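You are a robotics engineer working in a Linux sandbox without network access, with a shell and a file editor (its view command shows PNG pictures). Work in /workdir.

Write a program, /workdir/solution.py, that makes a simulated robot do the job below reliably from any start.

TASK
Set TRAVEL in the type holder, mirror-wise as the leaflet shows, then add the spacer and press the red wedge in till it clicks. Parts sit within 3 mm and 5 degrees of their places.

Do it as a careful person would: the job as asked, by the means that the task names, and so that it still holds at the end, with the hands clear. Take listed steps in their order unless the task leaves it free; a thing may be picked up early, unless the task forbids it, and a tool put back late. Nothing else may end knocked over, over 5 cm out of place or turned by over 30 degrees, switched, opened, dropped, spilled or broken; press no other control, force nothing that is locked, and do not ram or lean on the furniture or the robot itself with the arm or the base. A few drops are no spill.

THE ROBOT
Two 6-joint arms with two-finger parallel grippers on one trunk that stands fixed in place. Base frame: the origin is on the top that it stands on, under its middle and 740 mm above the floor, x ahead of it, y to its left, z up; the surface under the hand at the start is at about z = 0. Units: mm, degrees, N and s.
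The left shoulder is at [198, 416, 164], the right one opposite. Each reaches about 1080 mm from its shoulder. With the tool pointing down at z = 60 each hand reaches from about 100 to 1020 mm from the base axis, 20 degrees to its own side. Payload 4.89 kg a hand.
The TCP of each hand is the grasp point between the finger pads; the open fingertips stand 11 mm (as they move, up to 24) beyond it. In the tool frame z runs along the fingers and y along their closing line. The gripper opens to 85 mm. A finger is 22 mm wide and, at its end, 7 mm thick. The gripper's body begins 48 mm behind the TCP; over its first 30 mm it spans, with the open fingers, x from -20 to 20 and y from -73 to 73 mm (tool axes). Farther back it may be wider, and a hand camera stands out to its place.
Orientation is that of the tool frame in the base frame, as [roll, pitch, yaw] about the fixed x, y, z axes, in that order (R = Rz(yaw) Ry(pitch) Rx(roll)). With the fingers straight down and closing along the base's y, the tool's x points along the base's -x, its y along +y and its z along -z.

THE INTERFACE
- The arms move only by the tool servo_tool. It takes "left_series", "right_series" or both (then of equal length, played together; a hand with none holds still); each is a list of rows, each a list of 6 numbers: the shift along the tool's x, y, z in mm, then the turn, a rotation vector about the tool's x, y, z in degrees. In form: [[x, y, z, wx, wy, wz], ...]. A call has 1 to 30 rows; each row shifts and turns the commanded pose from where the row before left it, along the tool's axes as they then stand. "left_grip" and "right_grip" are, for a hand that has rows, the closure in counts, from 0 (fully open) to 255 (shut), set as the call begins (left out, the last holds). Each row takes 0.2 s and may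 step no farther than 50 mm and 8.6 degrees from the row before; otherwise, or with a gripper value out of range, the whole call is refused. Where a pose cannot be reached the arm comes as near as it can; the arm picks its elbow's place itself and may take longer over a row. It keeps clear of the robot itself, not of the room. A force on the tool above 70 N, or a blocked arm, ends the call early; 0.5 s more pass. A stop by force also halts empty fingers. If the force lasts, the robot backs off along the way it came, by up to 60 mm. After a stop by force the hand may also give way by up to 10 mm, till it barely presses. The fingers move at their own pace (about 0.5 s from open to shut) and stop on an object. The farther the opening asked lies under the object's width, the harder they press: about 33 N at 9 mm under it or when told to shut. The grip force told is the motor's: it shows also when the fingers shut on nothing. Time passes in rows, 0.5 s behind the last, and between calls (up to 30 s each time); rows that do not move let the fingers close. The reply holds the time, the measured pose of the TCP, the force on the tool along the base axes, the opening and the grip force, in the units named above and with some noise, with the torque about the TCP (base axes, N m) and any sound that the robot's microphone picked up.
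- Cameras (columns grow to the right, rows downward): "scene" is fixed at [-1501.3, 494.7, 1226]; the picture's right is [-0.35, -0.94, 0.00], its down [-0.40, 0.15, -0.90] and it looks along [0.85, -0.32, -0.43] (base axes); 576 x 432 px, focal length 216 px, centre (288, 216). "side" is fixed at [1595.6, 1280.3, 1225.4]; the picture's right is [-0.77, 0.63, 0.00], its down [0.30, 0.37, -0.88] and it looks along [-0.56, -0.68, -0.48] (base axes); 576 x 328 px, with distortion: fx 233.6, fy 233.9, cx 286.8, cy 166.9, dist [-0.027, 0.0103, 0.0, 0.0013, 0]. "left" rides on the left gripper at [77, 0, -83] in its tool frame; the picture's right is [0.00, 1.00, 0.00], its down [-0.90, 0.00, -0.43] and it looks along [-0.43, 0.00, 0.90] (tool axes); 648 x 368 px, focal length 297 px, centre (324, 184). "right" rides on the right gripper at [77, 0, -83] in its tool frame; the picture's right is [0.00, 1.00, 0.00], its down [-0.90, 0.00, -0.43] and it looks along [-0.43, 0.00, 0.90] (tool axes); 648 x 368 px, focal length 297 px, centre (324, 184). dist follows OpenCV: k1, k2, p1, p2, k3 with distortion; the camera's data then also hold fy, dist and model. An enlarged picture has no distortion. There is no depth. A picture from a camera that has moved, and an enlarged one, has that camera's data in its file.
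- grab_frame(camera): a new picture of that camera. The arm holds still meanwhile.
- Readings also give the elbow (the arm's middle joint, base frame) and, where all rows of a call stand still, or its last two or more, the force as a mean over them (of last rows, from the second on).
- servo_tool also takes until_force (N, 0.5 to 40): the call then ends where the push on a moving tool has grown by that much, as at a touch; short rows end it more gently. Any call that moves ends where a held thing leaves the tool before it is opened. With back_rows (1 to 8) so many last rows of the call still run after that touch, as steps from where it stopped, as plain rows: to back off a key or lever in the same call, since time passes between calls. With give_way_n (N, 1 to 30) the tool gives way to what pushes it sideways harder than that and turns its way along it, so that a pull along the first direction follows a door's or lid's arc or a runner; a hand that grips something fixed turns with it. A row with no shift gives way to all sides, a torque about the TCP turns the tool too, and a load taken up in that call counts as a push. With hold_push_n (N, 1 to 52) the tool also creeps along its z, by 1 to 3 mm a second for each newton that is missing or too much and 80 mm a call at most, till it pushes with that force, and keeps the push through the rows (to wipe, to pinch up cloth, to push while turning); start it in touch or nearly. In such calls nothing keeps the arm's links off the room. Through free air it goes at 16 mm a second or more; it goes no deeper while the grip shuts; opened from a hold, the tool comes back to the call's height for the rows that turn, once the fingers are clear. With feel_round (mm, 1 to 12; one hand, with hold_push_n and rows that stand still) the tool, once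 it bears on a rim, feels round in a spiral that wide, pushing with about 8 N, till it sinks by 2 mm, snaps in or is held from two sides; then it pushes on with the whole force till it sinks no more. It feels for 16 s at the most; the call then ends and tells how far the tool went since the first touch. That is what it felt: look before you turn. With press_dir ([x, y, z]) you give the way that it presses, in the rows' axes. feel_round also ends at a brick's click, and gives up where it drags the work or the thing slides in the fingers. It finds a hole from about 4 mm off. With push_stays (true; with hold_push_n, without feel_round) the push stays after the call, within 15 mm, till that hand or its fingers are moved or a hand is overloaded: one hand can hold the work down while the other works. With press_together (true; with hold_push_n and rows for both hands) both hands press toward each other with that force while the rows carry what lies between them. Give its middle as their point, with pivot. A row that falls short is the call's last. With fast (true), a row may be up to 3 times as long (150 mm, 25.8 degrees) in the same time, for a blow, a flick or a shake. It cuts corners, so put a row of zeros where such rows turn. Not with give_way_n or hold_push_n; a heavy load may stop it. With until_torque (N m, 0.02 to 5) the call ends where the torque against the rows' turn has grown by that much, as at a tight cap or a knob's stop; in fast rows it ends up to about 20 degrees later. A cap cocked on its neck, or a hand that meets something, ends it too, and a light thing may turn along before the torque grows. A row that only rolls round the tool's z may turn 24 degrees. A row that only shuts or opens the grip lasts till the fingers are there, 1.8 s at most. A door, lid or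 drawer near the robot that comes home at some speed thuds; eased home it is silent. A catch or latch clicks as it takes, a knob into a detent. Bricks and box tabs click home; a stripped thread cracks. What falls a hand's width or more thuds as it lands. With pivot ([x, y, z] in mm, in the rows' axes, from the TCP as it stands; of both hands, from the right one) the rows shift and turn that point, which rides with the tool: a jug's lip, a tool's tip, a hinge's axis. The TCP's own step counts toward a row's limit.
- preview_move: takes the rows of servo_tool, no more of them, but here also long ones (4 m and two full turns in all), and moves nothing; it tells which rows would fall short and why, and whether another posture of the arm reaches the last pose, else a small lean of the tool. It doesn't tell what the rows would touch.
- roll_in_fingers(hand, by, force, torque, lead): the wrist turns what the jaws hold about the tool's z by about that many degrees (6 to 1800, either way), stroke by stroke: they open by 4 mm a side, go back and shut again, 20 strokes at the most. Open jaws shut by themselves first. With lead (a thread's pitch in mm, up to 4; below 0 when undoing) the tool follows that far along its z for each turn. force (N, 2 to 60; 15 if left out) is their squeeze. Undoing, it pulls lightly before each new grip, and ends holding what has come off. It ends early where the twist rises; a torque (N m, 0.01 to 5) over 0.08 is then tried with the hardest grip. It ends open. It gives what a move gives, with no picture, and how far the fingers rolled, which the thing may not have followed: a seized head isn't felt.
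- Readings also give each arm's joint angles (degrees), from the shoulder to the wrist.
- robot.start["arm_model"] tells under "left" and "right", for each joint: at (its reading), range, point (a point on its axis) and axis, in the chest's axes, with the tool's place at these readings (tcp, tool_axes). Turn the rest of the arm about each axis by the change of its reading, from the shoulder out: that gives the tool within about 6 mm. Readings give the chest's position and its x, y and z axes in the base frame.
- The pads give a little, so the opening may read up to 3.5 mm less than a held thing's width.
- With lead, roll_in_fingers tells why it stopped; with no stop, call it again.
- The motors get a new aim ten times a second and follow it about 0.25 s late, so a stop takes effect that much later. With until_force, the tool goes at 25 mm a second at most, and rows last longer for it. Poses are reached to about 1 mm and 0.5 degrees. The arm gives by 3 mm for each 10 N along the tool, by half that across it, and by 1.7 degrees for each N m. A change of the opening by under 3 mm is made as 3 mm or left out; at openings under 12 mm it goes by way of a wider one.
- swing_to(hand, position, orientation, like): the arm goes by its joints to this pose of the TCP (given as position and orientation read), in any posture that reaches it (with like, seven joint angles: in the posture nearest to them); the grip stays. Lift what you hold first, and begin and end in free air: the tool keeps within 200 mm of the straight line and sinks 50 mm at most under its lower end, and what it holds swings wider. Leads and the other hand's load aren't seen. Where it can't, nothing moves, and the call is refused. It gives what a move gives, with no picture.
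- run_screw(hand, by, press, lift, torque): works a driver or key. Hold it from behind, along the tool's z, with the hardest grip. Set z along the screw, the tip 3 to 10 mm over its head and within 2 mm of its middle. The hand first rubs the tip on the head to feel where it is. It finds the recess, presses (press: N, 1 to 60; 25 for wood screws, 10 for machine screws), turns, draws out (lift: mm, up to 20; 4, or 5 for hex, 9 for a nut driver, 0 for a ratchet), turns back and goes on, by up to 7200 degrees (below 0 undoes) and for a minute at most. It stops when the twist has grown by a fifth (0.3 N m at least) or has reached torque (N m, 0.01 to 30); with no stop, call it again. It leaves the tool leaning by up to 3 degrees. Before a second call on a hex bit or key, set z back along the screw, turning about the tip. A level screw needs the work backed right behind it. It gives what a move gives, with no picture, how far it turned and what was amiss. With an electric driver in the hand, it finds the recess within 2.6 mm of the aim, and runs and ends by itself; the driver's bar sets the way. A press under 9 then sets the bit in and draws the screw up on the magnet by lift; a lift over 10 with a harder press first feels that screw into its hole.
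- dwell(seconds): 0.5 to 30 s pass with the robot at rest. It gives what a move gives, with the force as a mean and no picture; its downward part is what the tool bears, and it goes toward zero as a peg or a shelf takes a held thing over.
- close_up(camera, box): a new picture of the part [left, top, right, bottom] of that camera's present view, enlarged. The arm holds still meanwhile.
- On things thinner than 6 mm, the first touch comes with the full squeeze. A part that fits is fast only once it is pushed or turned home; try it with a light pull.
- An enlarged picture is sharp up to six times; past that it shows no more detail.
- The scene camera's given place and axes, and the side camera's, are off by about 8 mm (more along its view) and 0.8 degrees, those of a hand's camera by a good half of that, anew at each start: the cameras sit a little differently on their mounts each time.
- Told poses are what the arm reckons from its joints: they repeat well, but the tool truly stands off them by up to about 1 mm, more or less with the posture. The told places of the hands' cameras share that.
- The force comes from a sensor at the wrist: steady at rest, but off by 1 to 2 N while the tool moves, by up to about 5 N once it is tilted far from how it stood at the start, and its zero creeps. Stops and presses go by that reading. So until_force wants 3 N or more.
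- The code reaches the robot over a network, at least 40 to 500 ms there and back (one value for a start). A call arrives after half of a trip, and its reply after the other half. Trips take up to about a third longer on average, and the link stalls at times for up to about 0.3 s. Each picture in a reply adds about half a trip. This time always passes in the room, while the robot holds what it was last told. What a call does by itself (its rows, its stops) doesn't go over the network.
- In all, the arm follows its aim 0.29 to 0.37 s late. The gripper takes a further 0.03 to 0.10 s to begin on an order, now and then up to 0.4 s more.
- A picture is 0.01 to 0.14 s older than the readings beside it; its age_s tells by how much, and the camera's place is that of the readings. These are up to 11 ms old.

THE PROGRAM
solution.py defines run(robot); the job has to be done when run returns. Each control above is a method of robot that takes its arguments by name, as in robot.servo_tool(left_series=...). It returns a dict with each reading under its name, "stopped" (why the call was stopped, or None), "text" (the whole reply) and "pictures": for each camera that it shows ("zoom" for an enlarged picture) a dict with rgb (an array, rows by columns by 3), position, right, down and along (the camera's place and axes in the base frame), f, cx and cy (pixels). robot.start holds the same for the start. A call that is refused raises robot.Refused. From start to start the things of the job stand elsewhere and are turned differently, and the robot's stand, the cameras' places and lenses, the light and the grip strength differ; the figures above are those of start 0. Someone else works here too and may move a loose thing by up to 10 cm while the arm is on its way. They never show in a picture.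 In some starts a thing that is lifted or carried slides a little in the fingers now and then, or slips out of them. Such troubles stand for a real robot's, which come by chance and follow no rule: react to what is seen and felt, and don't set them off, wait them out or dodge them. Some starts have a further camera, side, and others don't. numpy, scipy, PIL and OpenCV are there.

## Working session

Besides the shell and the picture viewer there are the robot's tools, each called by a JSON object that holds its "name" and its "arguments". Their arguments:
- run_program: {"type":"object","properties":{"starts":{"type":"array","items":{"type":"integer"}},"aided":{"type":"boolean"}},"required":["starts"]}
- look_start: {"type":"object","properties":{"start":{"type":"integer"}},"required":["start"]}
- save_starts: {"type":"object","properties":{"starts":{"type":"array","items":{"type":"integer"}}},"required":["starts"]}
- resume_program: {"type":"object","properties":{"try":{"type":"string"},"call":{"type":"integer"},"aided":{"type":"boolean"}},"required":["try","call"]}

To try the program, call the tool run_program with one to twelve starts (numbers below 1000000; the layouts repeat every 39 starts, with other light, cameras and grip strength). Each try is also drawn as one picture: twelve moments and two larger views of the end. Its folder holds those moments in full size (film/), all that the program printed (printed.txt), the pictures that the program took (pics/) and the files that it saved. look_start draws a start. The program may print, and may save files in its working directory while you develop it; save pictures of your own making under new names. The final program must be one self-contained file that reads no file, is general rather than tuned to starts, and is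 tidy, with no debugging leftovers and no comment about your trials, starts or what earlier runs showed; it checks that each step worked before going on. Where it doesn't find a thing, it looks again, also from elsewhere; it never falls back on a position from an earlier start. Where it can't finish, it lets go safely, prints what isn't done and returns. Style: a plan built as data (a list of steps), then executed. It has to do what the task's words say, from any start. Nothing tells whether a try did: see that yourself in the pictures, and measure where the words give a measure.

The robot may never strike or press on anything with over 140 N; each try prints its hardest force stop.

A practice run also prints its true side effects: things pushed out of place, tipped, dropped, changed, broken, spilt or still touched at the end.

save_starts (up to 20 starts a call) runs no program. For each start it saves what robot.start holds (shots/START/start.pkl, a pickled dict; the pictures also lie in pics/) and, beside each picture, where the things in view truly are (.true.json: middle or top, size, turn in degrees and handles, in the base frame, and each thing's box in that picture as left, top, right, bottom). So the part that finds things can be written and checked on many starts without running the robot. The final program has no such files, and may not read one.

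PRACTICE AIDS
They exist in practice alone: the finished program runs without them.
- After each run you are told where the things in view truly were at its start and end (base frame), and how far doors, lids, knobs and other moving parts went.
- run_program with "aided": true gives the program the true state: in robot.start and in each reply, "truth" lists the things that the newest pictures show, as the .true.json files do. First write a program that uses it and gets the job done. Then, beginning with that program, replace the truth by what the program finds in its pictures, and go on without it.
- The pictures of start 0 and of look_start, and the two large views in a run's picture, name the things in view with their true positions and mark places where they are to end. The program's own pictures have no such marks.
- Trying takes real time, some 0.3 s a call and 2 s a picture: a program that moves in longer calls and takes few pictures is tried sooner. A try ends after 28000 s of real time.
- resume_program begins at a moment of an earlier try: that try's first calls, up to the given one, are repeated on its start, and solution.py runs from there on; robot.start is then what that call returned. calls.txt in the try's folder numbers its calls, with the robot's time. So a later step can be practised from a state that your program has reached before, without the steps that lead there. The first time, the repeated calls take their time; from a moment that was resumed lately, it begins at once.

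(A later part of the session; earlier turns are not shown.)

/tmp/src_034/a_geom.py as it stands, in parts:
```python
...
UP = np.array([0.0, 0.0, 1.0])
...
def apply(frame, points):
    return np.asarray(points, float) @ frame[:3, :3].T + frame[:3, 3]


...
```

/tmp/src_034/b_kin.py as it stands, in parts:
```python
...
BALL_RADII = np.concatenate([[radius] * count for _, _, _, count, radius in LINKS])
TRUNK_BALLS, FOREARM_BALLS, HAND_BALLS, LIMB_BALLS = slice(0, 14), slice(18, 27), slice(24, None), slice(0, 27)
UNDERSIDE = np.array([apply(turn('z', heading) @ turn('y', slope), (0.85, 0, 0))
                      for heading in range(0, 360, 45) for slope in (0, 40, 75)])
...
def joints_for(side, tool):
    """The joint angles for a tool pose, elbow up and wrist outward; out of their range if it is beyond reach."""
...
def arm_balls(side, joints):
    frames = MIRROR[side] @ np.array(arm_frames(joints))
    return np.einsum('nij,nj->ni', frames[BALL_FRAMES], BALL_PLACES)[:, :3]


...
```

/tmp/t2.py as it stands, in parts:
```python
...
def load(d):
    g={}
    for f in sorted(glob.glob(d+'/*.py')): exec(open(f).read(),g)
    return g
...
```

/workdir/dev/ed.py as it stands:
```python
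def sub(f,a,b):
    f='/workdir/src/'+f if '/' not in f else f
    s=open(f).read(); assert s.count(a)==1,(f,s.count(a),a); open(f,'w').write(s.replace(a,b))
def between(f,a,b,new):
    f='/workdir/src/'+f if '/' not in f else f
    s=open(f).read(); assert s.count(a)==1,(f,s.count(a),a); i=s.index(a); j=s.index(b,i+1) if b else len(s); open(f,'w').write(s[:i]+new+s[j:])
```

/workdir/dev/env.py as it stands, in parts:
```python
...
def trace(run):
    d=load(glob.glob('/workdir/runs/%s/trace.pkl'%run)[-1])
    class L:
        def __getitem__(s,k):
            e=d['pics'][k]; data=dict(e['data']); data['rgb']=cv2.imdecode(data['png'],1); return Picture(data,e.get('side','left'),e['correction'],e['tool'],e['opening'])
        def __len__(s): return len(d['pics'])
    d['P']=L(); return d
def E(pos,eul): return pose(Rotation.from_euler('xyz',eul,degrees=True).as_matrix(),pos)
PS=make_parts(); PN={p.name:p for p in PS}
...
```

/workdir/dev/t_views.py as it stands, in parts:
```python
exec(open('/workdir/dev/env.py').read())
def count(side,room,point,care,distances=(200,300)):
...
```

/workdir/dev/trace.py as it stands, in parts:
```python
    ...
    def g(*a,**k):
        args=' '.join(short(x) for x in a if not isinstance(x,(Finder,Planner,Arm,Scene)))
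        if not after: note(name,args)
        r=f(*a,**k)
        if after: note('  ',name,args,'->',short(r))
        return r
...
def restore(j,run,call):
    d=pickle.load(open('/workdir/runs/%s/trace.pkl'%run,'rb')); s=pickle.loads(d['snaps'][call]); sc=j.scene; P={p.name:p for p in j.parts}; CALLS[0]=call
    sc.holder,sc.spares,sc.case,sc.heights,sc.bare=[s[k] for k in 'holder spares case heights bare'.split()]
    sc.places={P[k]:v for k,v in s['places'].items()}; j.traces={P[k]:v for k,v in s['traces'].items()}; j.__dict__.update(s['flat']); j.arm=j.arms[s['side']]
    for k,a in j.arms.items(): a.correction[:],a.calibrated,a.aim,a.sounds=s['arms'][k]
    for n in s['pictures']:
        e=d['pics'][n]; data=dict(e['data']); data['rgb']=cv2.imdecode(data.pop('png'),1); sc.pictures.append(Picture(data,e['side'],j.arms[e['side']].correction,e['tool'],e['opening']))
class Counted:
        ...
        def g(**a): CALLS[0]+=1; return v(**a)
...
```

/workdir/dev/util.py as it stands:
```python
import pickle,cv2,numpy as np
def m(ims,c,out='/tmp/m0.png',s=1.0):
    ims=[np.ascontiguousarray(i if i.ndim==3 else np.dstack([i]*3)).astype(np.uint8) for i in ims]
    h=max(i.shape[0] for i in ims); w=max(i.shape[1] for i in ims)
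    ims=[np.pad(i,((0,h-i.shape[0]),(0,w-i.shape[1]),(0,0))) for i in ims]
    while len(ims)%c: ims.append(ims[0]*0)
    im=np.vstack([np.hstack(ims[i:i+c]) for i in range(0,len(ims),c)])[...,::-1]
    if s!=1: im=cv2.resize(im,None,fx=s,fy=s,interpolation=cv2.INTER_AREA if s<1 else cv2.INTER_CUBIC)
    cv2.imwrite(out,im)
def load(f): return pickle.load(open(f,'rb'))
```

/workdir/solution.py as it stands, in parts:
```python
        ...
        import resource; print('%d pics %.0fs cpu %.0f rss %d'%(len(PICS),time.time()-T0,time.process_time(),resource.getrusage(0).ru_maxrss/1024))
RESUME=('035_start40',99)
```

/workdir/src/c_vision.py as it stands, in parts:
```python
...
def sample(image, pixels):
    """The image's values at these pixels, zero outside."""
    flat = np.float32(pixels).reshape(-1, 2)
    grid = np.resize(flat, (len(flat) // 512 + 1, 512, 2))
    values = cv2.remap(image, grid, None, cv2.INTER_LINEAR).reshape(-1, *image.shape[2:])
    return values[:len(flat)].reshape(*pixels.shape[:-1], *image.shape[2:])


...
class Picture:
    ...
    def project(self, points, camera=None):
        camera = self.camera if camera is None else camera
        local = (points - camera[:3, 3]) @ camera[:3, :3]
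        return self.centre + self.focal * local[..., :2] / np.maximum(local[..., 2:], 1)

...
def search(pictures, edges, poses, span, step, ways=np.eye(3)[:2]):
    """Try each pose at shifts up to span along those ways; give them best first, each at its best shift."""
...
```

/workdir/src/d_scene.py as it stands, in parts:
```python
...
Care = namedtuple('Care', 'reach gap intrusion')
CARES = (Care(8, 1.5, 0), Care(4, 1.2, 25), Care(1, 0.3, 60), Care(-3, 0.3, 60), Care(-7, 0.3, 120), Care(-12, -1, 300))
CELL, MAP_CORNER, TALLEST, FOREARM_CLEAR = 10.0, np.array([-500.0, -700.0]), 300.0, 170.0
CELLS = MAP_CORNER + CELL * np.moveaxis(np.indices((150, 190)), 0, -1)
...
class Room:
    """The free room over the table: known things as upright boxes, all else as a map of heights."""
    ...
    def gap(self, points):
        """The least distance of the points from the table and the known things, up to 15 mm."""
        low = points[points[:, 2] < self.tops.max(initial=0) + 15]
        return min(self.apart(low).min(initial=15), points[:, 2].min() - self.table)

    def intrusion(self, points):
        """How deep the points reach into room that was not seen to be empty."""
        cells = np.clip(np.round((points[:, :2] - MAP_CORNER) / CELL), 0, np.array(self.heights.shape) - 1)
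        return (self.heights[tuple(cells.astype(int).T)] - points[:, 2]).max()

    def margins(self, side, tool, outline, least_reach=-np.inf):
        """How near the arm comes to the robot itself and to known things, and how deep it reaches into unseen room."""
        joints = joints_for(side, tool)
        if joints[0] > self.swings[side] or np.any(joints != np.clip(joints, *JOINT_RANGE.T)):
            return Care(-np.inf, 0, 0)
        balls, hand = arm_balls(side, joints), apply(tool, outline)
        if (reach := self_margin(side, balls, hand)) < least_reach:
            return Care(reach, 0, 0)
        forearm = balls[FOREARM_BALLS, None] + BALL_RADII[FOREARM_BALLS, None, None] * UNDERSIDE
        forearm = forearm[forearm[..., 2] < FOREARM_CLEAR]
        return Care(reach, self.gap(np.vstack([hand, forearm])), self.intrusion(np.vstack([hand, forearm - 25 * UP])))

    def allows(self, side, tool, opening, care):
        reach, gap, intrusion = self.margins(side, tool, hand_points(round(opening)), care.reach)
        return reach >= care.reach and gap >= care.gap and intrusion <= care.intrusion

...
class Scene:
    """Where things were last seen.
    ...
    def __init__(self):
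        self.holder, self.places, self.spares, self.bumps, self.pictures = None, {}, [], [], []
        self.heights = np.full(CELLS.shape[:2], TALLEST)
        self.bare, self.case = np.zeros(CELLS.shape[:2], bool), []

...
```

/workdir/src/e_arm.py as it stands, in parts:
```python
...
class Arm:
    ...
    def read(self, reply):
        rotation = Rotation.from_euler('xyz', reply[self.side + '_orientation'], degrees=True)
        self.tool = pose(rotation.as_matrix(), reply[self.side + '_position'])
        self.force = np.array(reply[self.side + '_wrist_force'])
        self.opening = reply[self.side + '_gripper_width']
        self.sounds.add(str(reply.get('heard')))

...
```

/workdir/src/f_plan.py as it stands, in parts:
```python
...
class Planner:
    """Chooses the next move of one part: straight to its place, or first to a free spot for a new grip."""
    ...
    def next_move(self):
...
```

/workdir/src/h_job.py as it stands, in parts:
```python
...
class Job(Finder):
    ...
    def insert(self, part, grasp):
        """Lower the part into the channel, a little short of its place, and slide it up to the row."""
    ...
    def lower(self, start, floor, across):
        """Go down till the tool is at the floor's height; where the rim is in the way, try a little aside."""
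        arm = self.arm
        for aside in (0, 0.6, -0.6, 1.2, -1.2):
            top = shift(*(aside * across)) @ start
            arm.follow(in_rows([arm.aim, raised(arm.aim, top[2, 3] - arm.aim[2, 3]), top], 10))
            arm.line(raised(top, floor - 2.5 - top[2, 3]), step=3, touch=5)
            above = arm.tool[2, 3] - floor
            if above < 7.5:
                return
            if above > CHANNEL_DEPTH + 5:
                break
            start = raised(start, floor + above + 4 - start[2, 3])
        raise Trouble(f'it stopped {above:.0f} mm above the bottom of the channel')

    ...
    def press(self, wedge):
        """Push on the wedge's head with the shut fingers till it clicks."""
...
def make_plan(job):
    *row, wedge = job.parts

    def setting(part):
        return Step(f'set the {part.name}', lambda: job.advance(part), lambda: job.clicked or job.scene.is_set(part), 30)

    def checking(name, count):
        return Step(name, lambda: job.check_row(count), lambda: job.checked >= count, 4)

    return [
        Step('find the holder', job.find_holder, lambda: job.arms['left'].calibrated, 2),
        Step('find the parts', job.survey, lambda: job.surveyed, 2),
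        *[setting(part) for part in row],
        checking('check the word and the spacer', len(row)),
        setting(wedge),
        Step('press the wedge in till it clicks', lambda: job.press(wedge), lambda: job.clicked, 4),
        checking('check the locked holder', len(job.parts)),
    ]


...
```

```bash
cd /workdir; cat > dev/t_fore.py <<'EOF'
exec(open('/workdir/dev/env.py').read())
import re
def fore(room,side,tool):
    j=joints_for(side,tool); b=arm_balls(side,j); f=(b[FOREARM_BALLS,None]+BALL_RADII[FOREARM_BALLS,None,None]*UNDERSIDE).reshape(-1,3)
    v=room.intrusion(f); k=np.argmax([room.intrusion(q[None]) for q in f]) if v>0 else 0
    return v,f[k]
ims=[]
for f in sorted(glob.glob('/workdir/runs/03[56]*/trace.pkl')):
    run=f.split('/')[-2]; d=trace(run); snaps=[pickle.loads(d['snaps'][c]) for c in sorted(d['snaps'])]
    s=next((s for s in snaps if s['flat']['surveyed']),None)
    if s is None: continue
    layer=np.dstack([CELLS,np.full(CELLS.shape[:2],150.)]); pics=[d['P'][k] for k in s['pictures']] if run[:3]!='036' else [trace('035_start40')['P'][k] for k in pickle.loads(trace('035_start40')['snaps'][99])['pictures']]
    looked=sum(sample(p.past_robot,p.project(layer)).astype(int) for p in pics)
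    H=np.where(looked>=2,s['heights'],np.minimum(s['heights'],0))
    room=Room([],0,H,dict(left=180,right=180)); out=[]
    im=np.dstack([H.clip(0)*.8,s['heights'].clip(0)*.4,s['heights'].clip(0)*.4]).astype(np.uint8); im=cv2.resize(im,None,fx=2,fy=2,interpolation=0)
    for l in open(f.replace('trace.pkl','log.txt')):
        if (g:=re.search(r"send (\w+) .*(?:until_force': [45]\}|\{\}(?=.*forearm)) -> \[([^]]*)\]\[([^]]*)\]",l)):
            t=E([float(x) for x in g[2].split()],[float(x) for x in g[3].split()]); v,q=fore(room,g[1],t); out.append(int(v))
            if v>0: cv2.circle(im,tuple(((q[:2]-MAP_CORNER)/5).astype(int)[::-1]),3,(255,255,0),-1)
    ims.append(cv2.putText(im[::-1,::-1].copy(),run,(5,20),0,.6,(255,255,255)))
    out=np.array(out); print(run,len(out),'>0:',(out>0).sum(),sorted(set((out[out>0]//10*10).tolist())))
m(ims,4)
EOF
python dev/t_fore.py
```

```text
bash: 13638 Killed                     python dev/t_fore.py
```

View /tmp/m0.png

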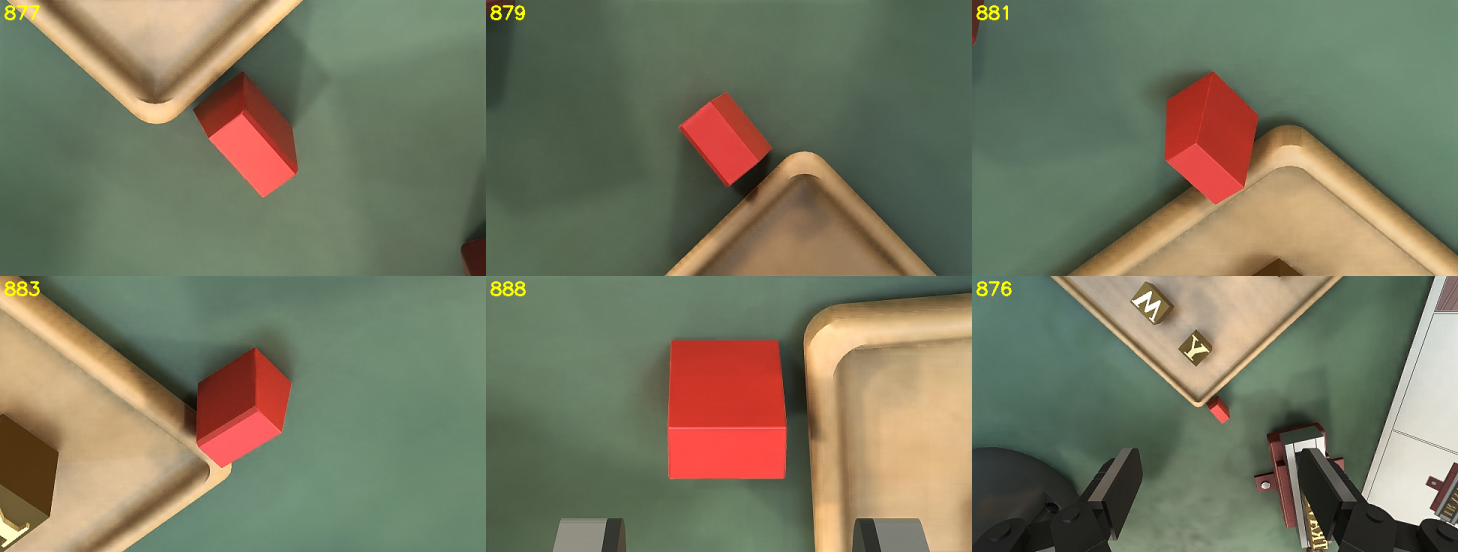

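```bash
cd /workdir; python - <<'EOF'
s=open('dev/t_fore.py').read()
s=s.replace("""pics=[d['P'][k] for k in s['pictures']] if run[:3]!='036' else [trace('035_start40')['P'][k] for k in pickle.loads(trace('035_start40')['snaps'][99])['pictures']]""","pics=[d['P'][k] for k in s['pictures']]")
s=s.replace("03[56]*","035*").replace("snaps=[pickle.loads(d['snaps'][c]) for c in sorted(d['snaps'])]","snaps=[pickle.loads(d['snaps'][c]) for c in sorted(d['snaps'])[:5]]")
s=s.replace("    for l in open(f.replace('trace.pkl','log.txt')):","    for l in open(f.replace('trace.pkl','log.txt').replace('035_start40','036_start40')):")
s=s.replace("    out=np.array(out);","    del d,pics; import gc; gc.collect()\n    out=np.array(out);")
open('dev/t_fore.py','w').write(s)
EOF
python dev/t_fore.py
```

```text
035_start40 56 >0: 0 []
035_start44 29 >0: 2 [10]
035_start48 32 >0: 1 [30]
035_start58 37 >0: 12 [10, 30, 40, 50]
035_start61 31 >0: 4 [50]
035_start62 53 >0: 8 [30, 50, 60]
035_start63 44 >0: 1 [0]
035_start64 37 >0: 2 [50]
035_start66 41 >0: 5 [30, 50]
035_start68 38 >0: 11 [10, 20, 30, 40, 50]
035_start74 35 >0: 0 []
035_start76 46 >0: 1 [30]
```

View /tmp/m0.png

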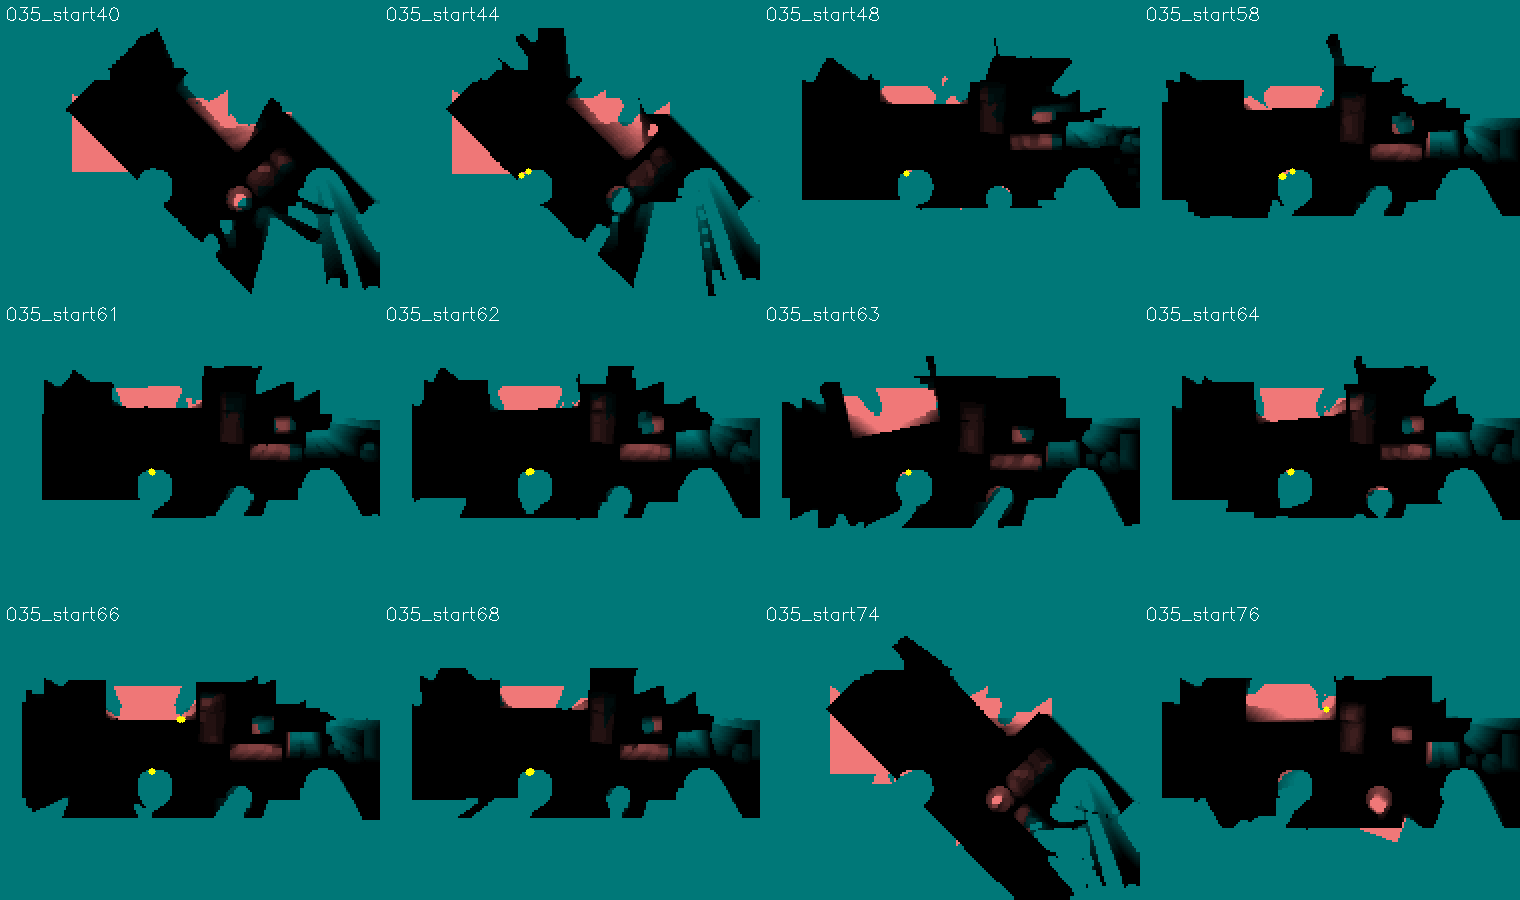

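```bash
cd /workdir; sed -i 's/H=np.where(looked>=2,/H=np.where(CELLS[...,0]>200,/; s/^    looked=.*//' dev/t_fore.py; sed -i "s/            if v>0: cv2.circle/            if 'forearm' in l: print('blocked',v,q)\n            if v>0: cv2.circle/" dev/t_fore.py; python dev/t_fore.py
```

```text
blocked 30.655480930081012 [375.69 -68.82 269.29]
035_start40 56 >0: 1 [30]
035_start44 29 >0: 0 []
035_start48 32 >0: 0 []
035_start58 37 >0: 0 []
035_start61 31 >0: 0 []
035_start62 53 >0: 0 []
035_start63 44 >0: 0 []
035_start64 37 >0: 0 []
035_start66 41 >0: 3 [30]
035_start68 38 >0: 0 []
035_start74 35 >0: 0 []
035_start76 46 >0: 1 [30]
```

View /tmp/m0.png

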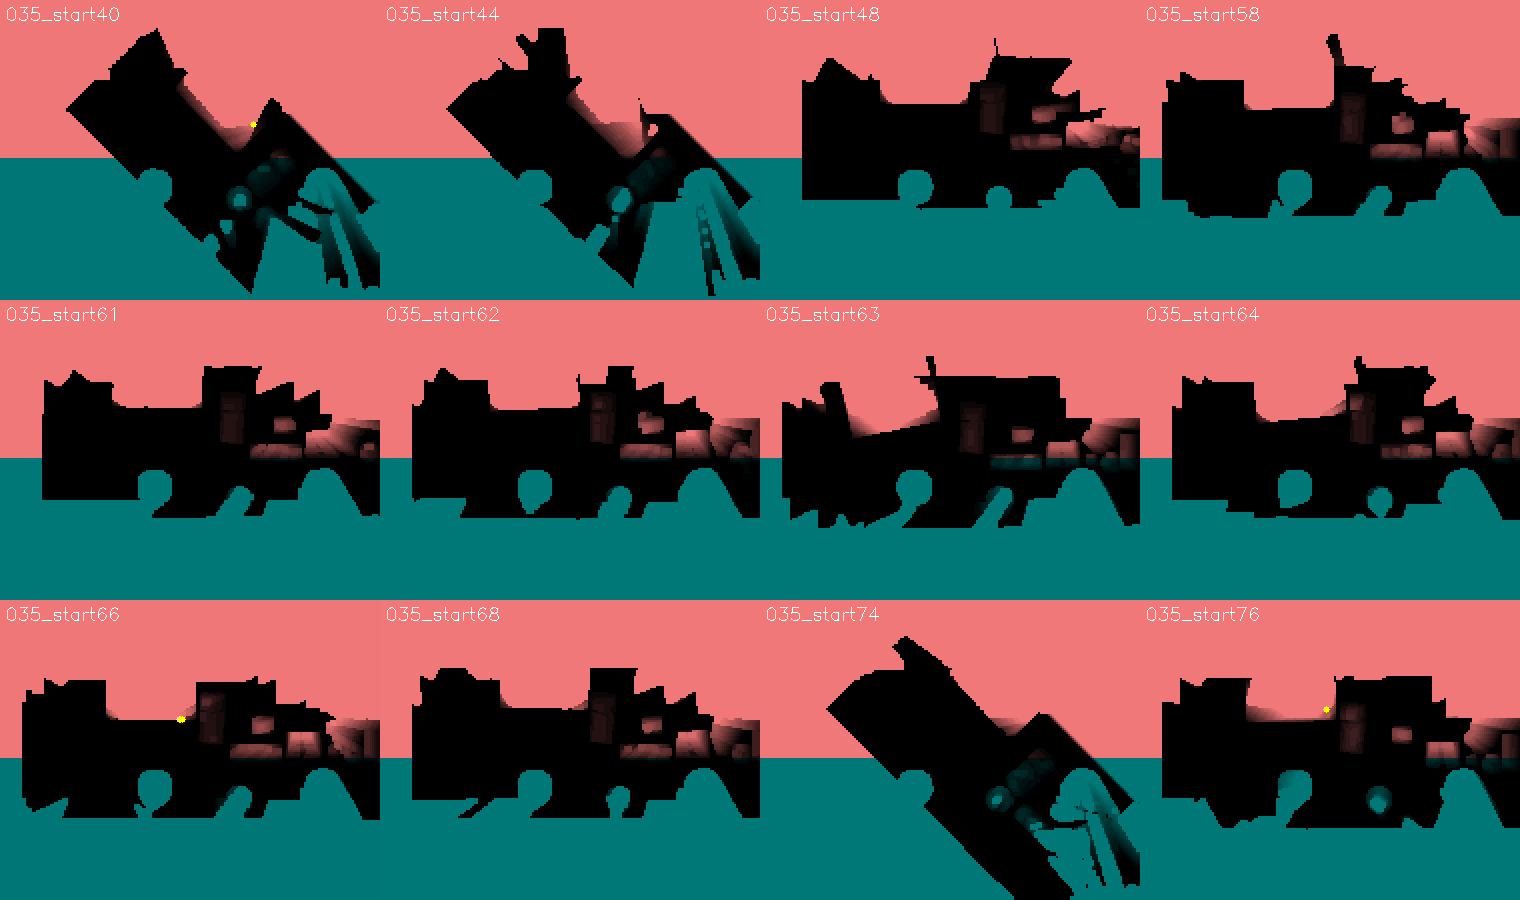

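```bash
cd /workdir; cat > dev/mk_scenes.py <<'EOF'
import pickle,glob
out={}
for f in sorted(glob.glob('/workdir/runs/0[23]*/trace.pkl')):
    run=f.split('/')[-2]; d=pickle.load(open(f,'rb'))
    if 'snaps' not in d or int(run[:3])<28: continue
    s=next((s for s in (pickle.loads(d['snaps'][c]) for c in sorted(d['snaps'])) if s['flat']['surveyed'] and len(s['places'])==8),None)
    if s: out[int(run.split('start')[1])%39]=(run,s)
pickle.dump(out,open('/workdir/dev/scenes.pkl','wb')); print(len(out),sorted(out))
EOF
python dev/mk_scenes.py
cat > dev/t_all.py <<'EOF'
exec(open('/workdir/dev/env.py').read())
for k,(run,s) in sorted(load('/workdir/dev/scenes.pkl').items()):
    sc=Scene(); sc.holder,sc.spares,sc.case,sc.heights,sc.bare=[s[x] for x in 'holder spares case heights bare'.split()]; sc.places={PN[n]:v for n,v in s['places'].items()}
    side='left'; out=[]; t=time.time()
    for part in PS:
        o=''
        for _ in range(5):
            P=Planner(sc,part,side,[]); mv=P.next_move()
            if not mv: o+='NONE'; break
            side=mv.side; o+='%s%d'%(side[0],CARES.index(P.care))
            if mv.goal is None: o+=':%d'%mv.grasp.cost; break
            sc.places[part]=mv.goal
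        sc.places[part]=sc.holder@part.place; out.append(o)
    try: x=Planner(sc,part,side,[]); side,tool=x.press(apply(sc.places[part],(0,0,22))); out.append('press %s%d'%(side[0],CARES.index(x.care)))
    except Trouble as e: out.append(str(e))
    print(k,*out,flush=True)
EOF
python dev/t_all.py > /tmp/all_a.txt &
sleep 5; cat > /tmp/e.py <<'EOF'
import sys; sys.path.insert(0,'dev')
from ed import *
f='d_scene.py'
between(f,'''        forearm = balls[FOREARM_BALLS, None]''','''    def allows(''','''        forearm = np.vstack(balls[FOREARM_BALLS, None] + BALL_RADII[FOREARM_BALLS, None, None] * UNDERSIDE)
        low, ahead = forearm[forearm[:, 2] < FOREARM_CLEAR], forearm[forearm[:, 0] > AHEAD_OF_FEET]
        return Care(reach, self.gap(np.vstack([hand, low])), self.intrusion(np.vstack([hand, low - 25 * UP, ahead])))

''')
sub(f,"CELL, MAP_CORNER, TALLEST, FOREARM_CLEAR = 10.0, np.array([-500.0, -700.0]), 300.0, 170.0","CELL, MAP_CORNER, TALLEST = 10.0, np.array([-500.0, -700.0]), 300.0\nFOREARM_CLEAR, AHEAD_OF_FEET = 170.0, 200.0")
sub('h_job.py',"for aside in (0, 0.6, -0.6, 1.2, -1.2):","for aside in (0, 0.6, -0.6, 1.2, -1.2) * 2:")
EOF
python /tmp/e.py; python dev/t_all.py > /tmp/all_b.txt; wait; cat /tmp/all_a.txt; echo; diff /tmp/all_a.txt /tmp/all_b.txt | grep '^>'
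```

```text
39 [0, 1, 2, 3, 4, 5, 6, 7, 8, 9, 10, 11, 12, 13, 14, 15, 16, 17, 18, 19, 20, 21, 22, 23, 24, 25, 26, 27, 28, 29, 30, 31, 32, 33, 34, 35, 36, 37, 38]
0 l0:0 l0:0 l0:0 l0:0 l0:0 l0:0 l0:0 r0r0:10 press l0
1 l0:0 l0l0l0:0 l0:0 l0:0 l0:0 l0:0 l0:0 l0l0:0 press l0
2 l0:0 l0:0 l0:0 l0:10 l0l0:0 l0:0 r0:0 r0r0:0 press r0
3 l0:0 l0:0 l0:0 l0:0 l0:0 l0:0 r0r0:0 r0r0:10 press r0
4 l0:0 l0:0 l0:0 l0:0 l0:0 l0:0 r0:0 r1r0r0:0 press r0
5 l0:0 l0:0 l0:0 l0:0 l0:0 l0:0 l0l0:0 l1l0:0 press l0
6 l0:0 l0:0 l0:0 l0:0 l0:0 l0:0 l0:0 r0r0r0:0 press r0
7 l0:0 l0:0 l0:0 l0:0 l0:0 l0:0 r0:0 r0r0r0:10 press r0
8 l0:0 l0:0 l0:0 l0:0 l0:0 l0:0 l0l0:0 l0l0l0:0 press l0
9 l0:0 l0:0 l0:0 l0:0 l0:0 l0:0 r0:0 r0r0r0:10 press r0
10 l0:0 l0:10 l0:0 l0:0 l0:0 l0:0 l0l0:14 l0l0l0:0 press l0
11 l0:0 l0:10 l0:0 l0:0 l0:0 l0:0 l0l0:0 l0l0l0:0 press l0
12 l0:0 l0:10 l0:0 l0:0 l0:0 l0:0 l0:14 l0l0l0:0 press l0
13 l0:0 l0:0 l0:0 l0:0 l0:0 l0:0 l1l0:0 l0l0:0 press l0
14 l0:0 l0:0 l0:0 l0:0 l0:0 l0:0 l0:0 l0l0l0:10 press l0
15 l0:0 l0:0 l0:0 l0:0 l0:0 l0:0 l0:0 l0l0l0:10 press l0
16 l0:0 l0:0 l0:0 l0:0 l0l0:0 l0:0 r0r0:0 r0r0:0 press r0
17 l0:0 l0:0 l0:0 l0:0 l0:0 l0:0 l0l0:0 l0l0l0:0 press l0
18 l0:0 l0:0 l0:0 l0:0 l0:0 l0:0 l0:0 l0r0r0:0 press r0
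19 l0r0:0 l0r0:0 l0l0:10 l0:10 l0:10 l0:10 r0l0:0 l0l0:0 press l0
20 l0:0 l0:0 l0:0 l0:0 l0:0 l0:0 l0:0 l0l0:0 press l0
21 l0:0 l0:0 l0:0 l0:0 l0:0 l0:0 l0:0 l0l0:10 press l0
22 l0:10 l0:0 l0:0 l0l0:10 l0:0 l0:10 r0:0 l0r0:0 press r0
23 l0:0 l0l0:0 l0:20 l0r0:0 l0r0:0 l0l0:10 l0r0:0 r0r0:0 press r0
24 l0r0:0 l0r0:0 l0r0:20 l0r0:32 l0r0:44 l0r0:46 r0:26 r0l0:52 press l0
25 l0l0:10 l0l0:10 l0:20 l0r0:10 l0r0:0 l0r0:0 r0:0 r0r0:10 press r0
26 l0:0 l0:10 l0:10 l0r0:0 l0r0:0 l0r0:0 r0:0 r0r0r0:0 press r0
27 l0r0:0 l0r0:0 l0r0:0 l0r0:0 l0l0:10 l0:10 l0l0:0 r0r0r0:10 press r0
28 l0:0 l0:0 l0:0 l0:0 l0:0 l0:0 l0:0 l1l0l0l0:0 press l0
29 l0:0 l0:10 l0:20 l0r0:0 l0r0:0 l0r0:0 r0:0 r0r0r0:0 press r0
30 l0:0 l0:0 l0:0 l0:0 l0:0 l0:0 r0:0 r0r0:0 press r0
31 l0:0 l0:0 l0:0 l0:0 l0:0 l0:0 l0l0:14 l0l0:10 press l0
32 l0:0 l0:0 l0:0 l0:0 l0:0 l0:0 l0:0 r0r0r0:10 press r0
33 l0:0 l0:0 l0:0 l0:0 l0:0 l0:0 l0:0 l0l0:10 press l0
34 l0l0:0 l0l0:10 l0:20 l0r0:0 l0r0:0 l0r0:0 r0:0 r0r0:10 press r0
35 l0:0 l0:0 l0:0 l0:0 l0:0 l0:0 l0l0:0 l1l0l0:0 press l0
36 l0:0 l0:0 l0:0 l0:0 l0:0 l0:0 l0:0 r0r0:0 press r0
37 l0r0:0 l0r0:0 l0r0:10 l0r0:20 l0r0:44 l0r0:46 r0:26 r0r0l0:52 press l0
38 l0:0 l0:0 l0:0 l0:0 l0:0 l0:0 l0:0 l0l0l0:0 press l0

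> 26 l0:0 l0:10 l0:10 l0r0:0 l0r0:10 l0:10 l0:18 l0r0l0:10 press l0
> 27 l0r0:0 l0r0:0 l0r0:0 l0l0:10 l0l0:10 l0:10 l0l0:0 l0l0r0l0:10 press l0
> 34 l0l0:0 l0l0:10 l0:20 l0r0:0 l0r0:10 l0r0:10 r0:26 r0r0:30 press r0
```

```bash
cd /workdir; ls; wc -l src/*; cat build.sh; ls runs | tail -5
```

```text
__pycache__
build.sh
dev
layouts.txt
pics
runs
shots
solution.py
src
start0
  274 src/a_geom.py
  148 src/b_kin.py
  434 src/c_vision.py
  157 src/d_scene.py
  167 src/e_arm.py
  190 src/f_plan.py
  222 src/g_look.py
  280 src/h_job.py
 1872 total
#!/bin/bash
# ./build.sh [dev/trace.py [RUN CALL]]
cd /workdir; cat src/*.py $1 > solution.py; [ -n "$2" ] && echo "RESUME=('$2',$3)" >> solution.py; python -m py_compile solution.py && echo built
035_start66
035_start68
035_start74
035_start76
036_start40
```

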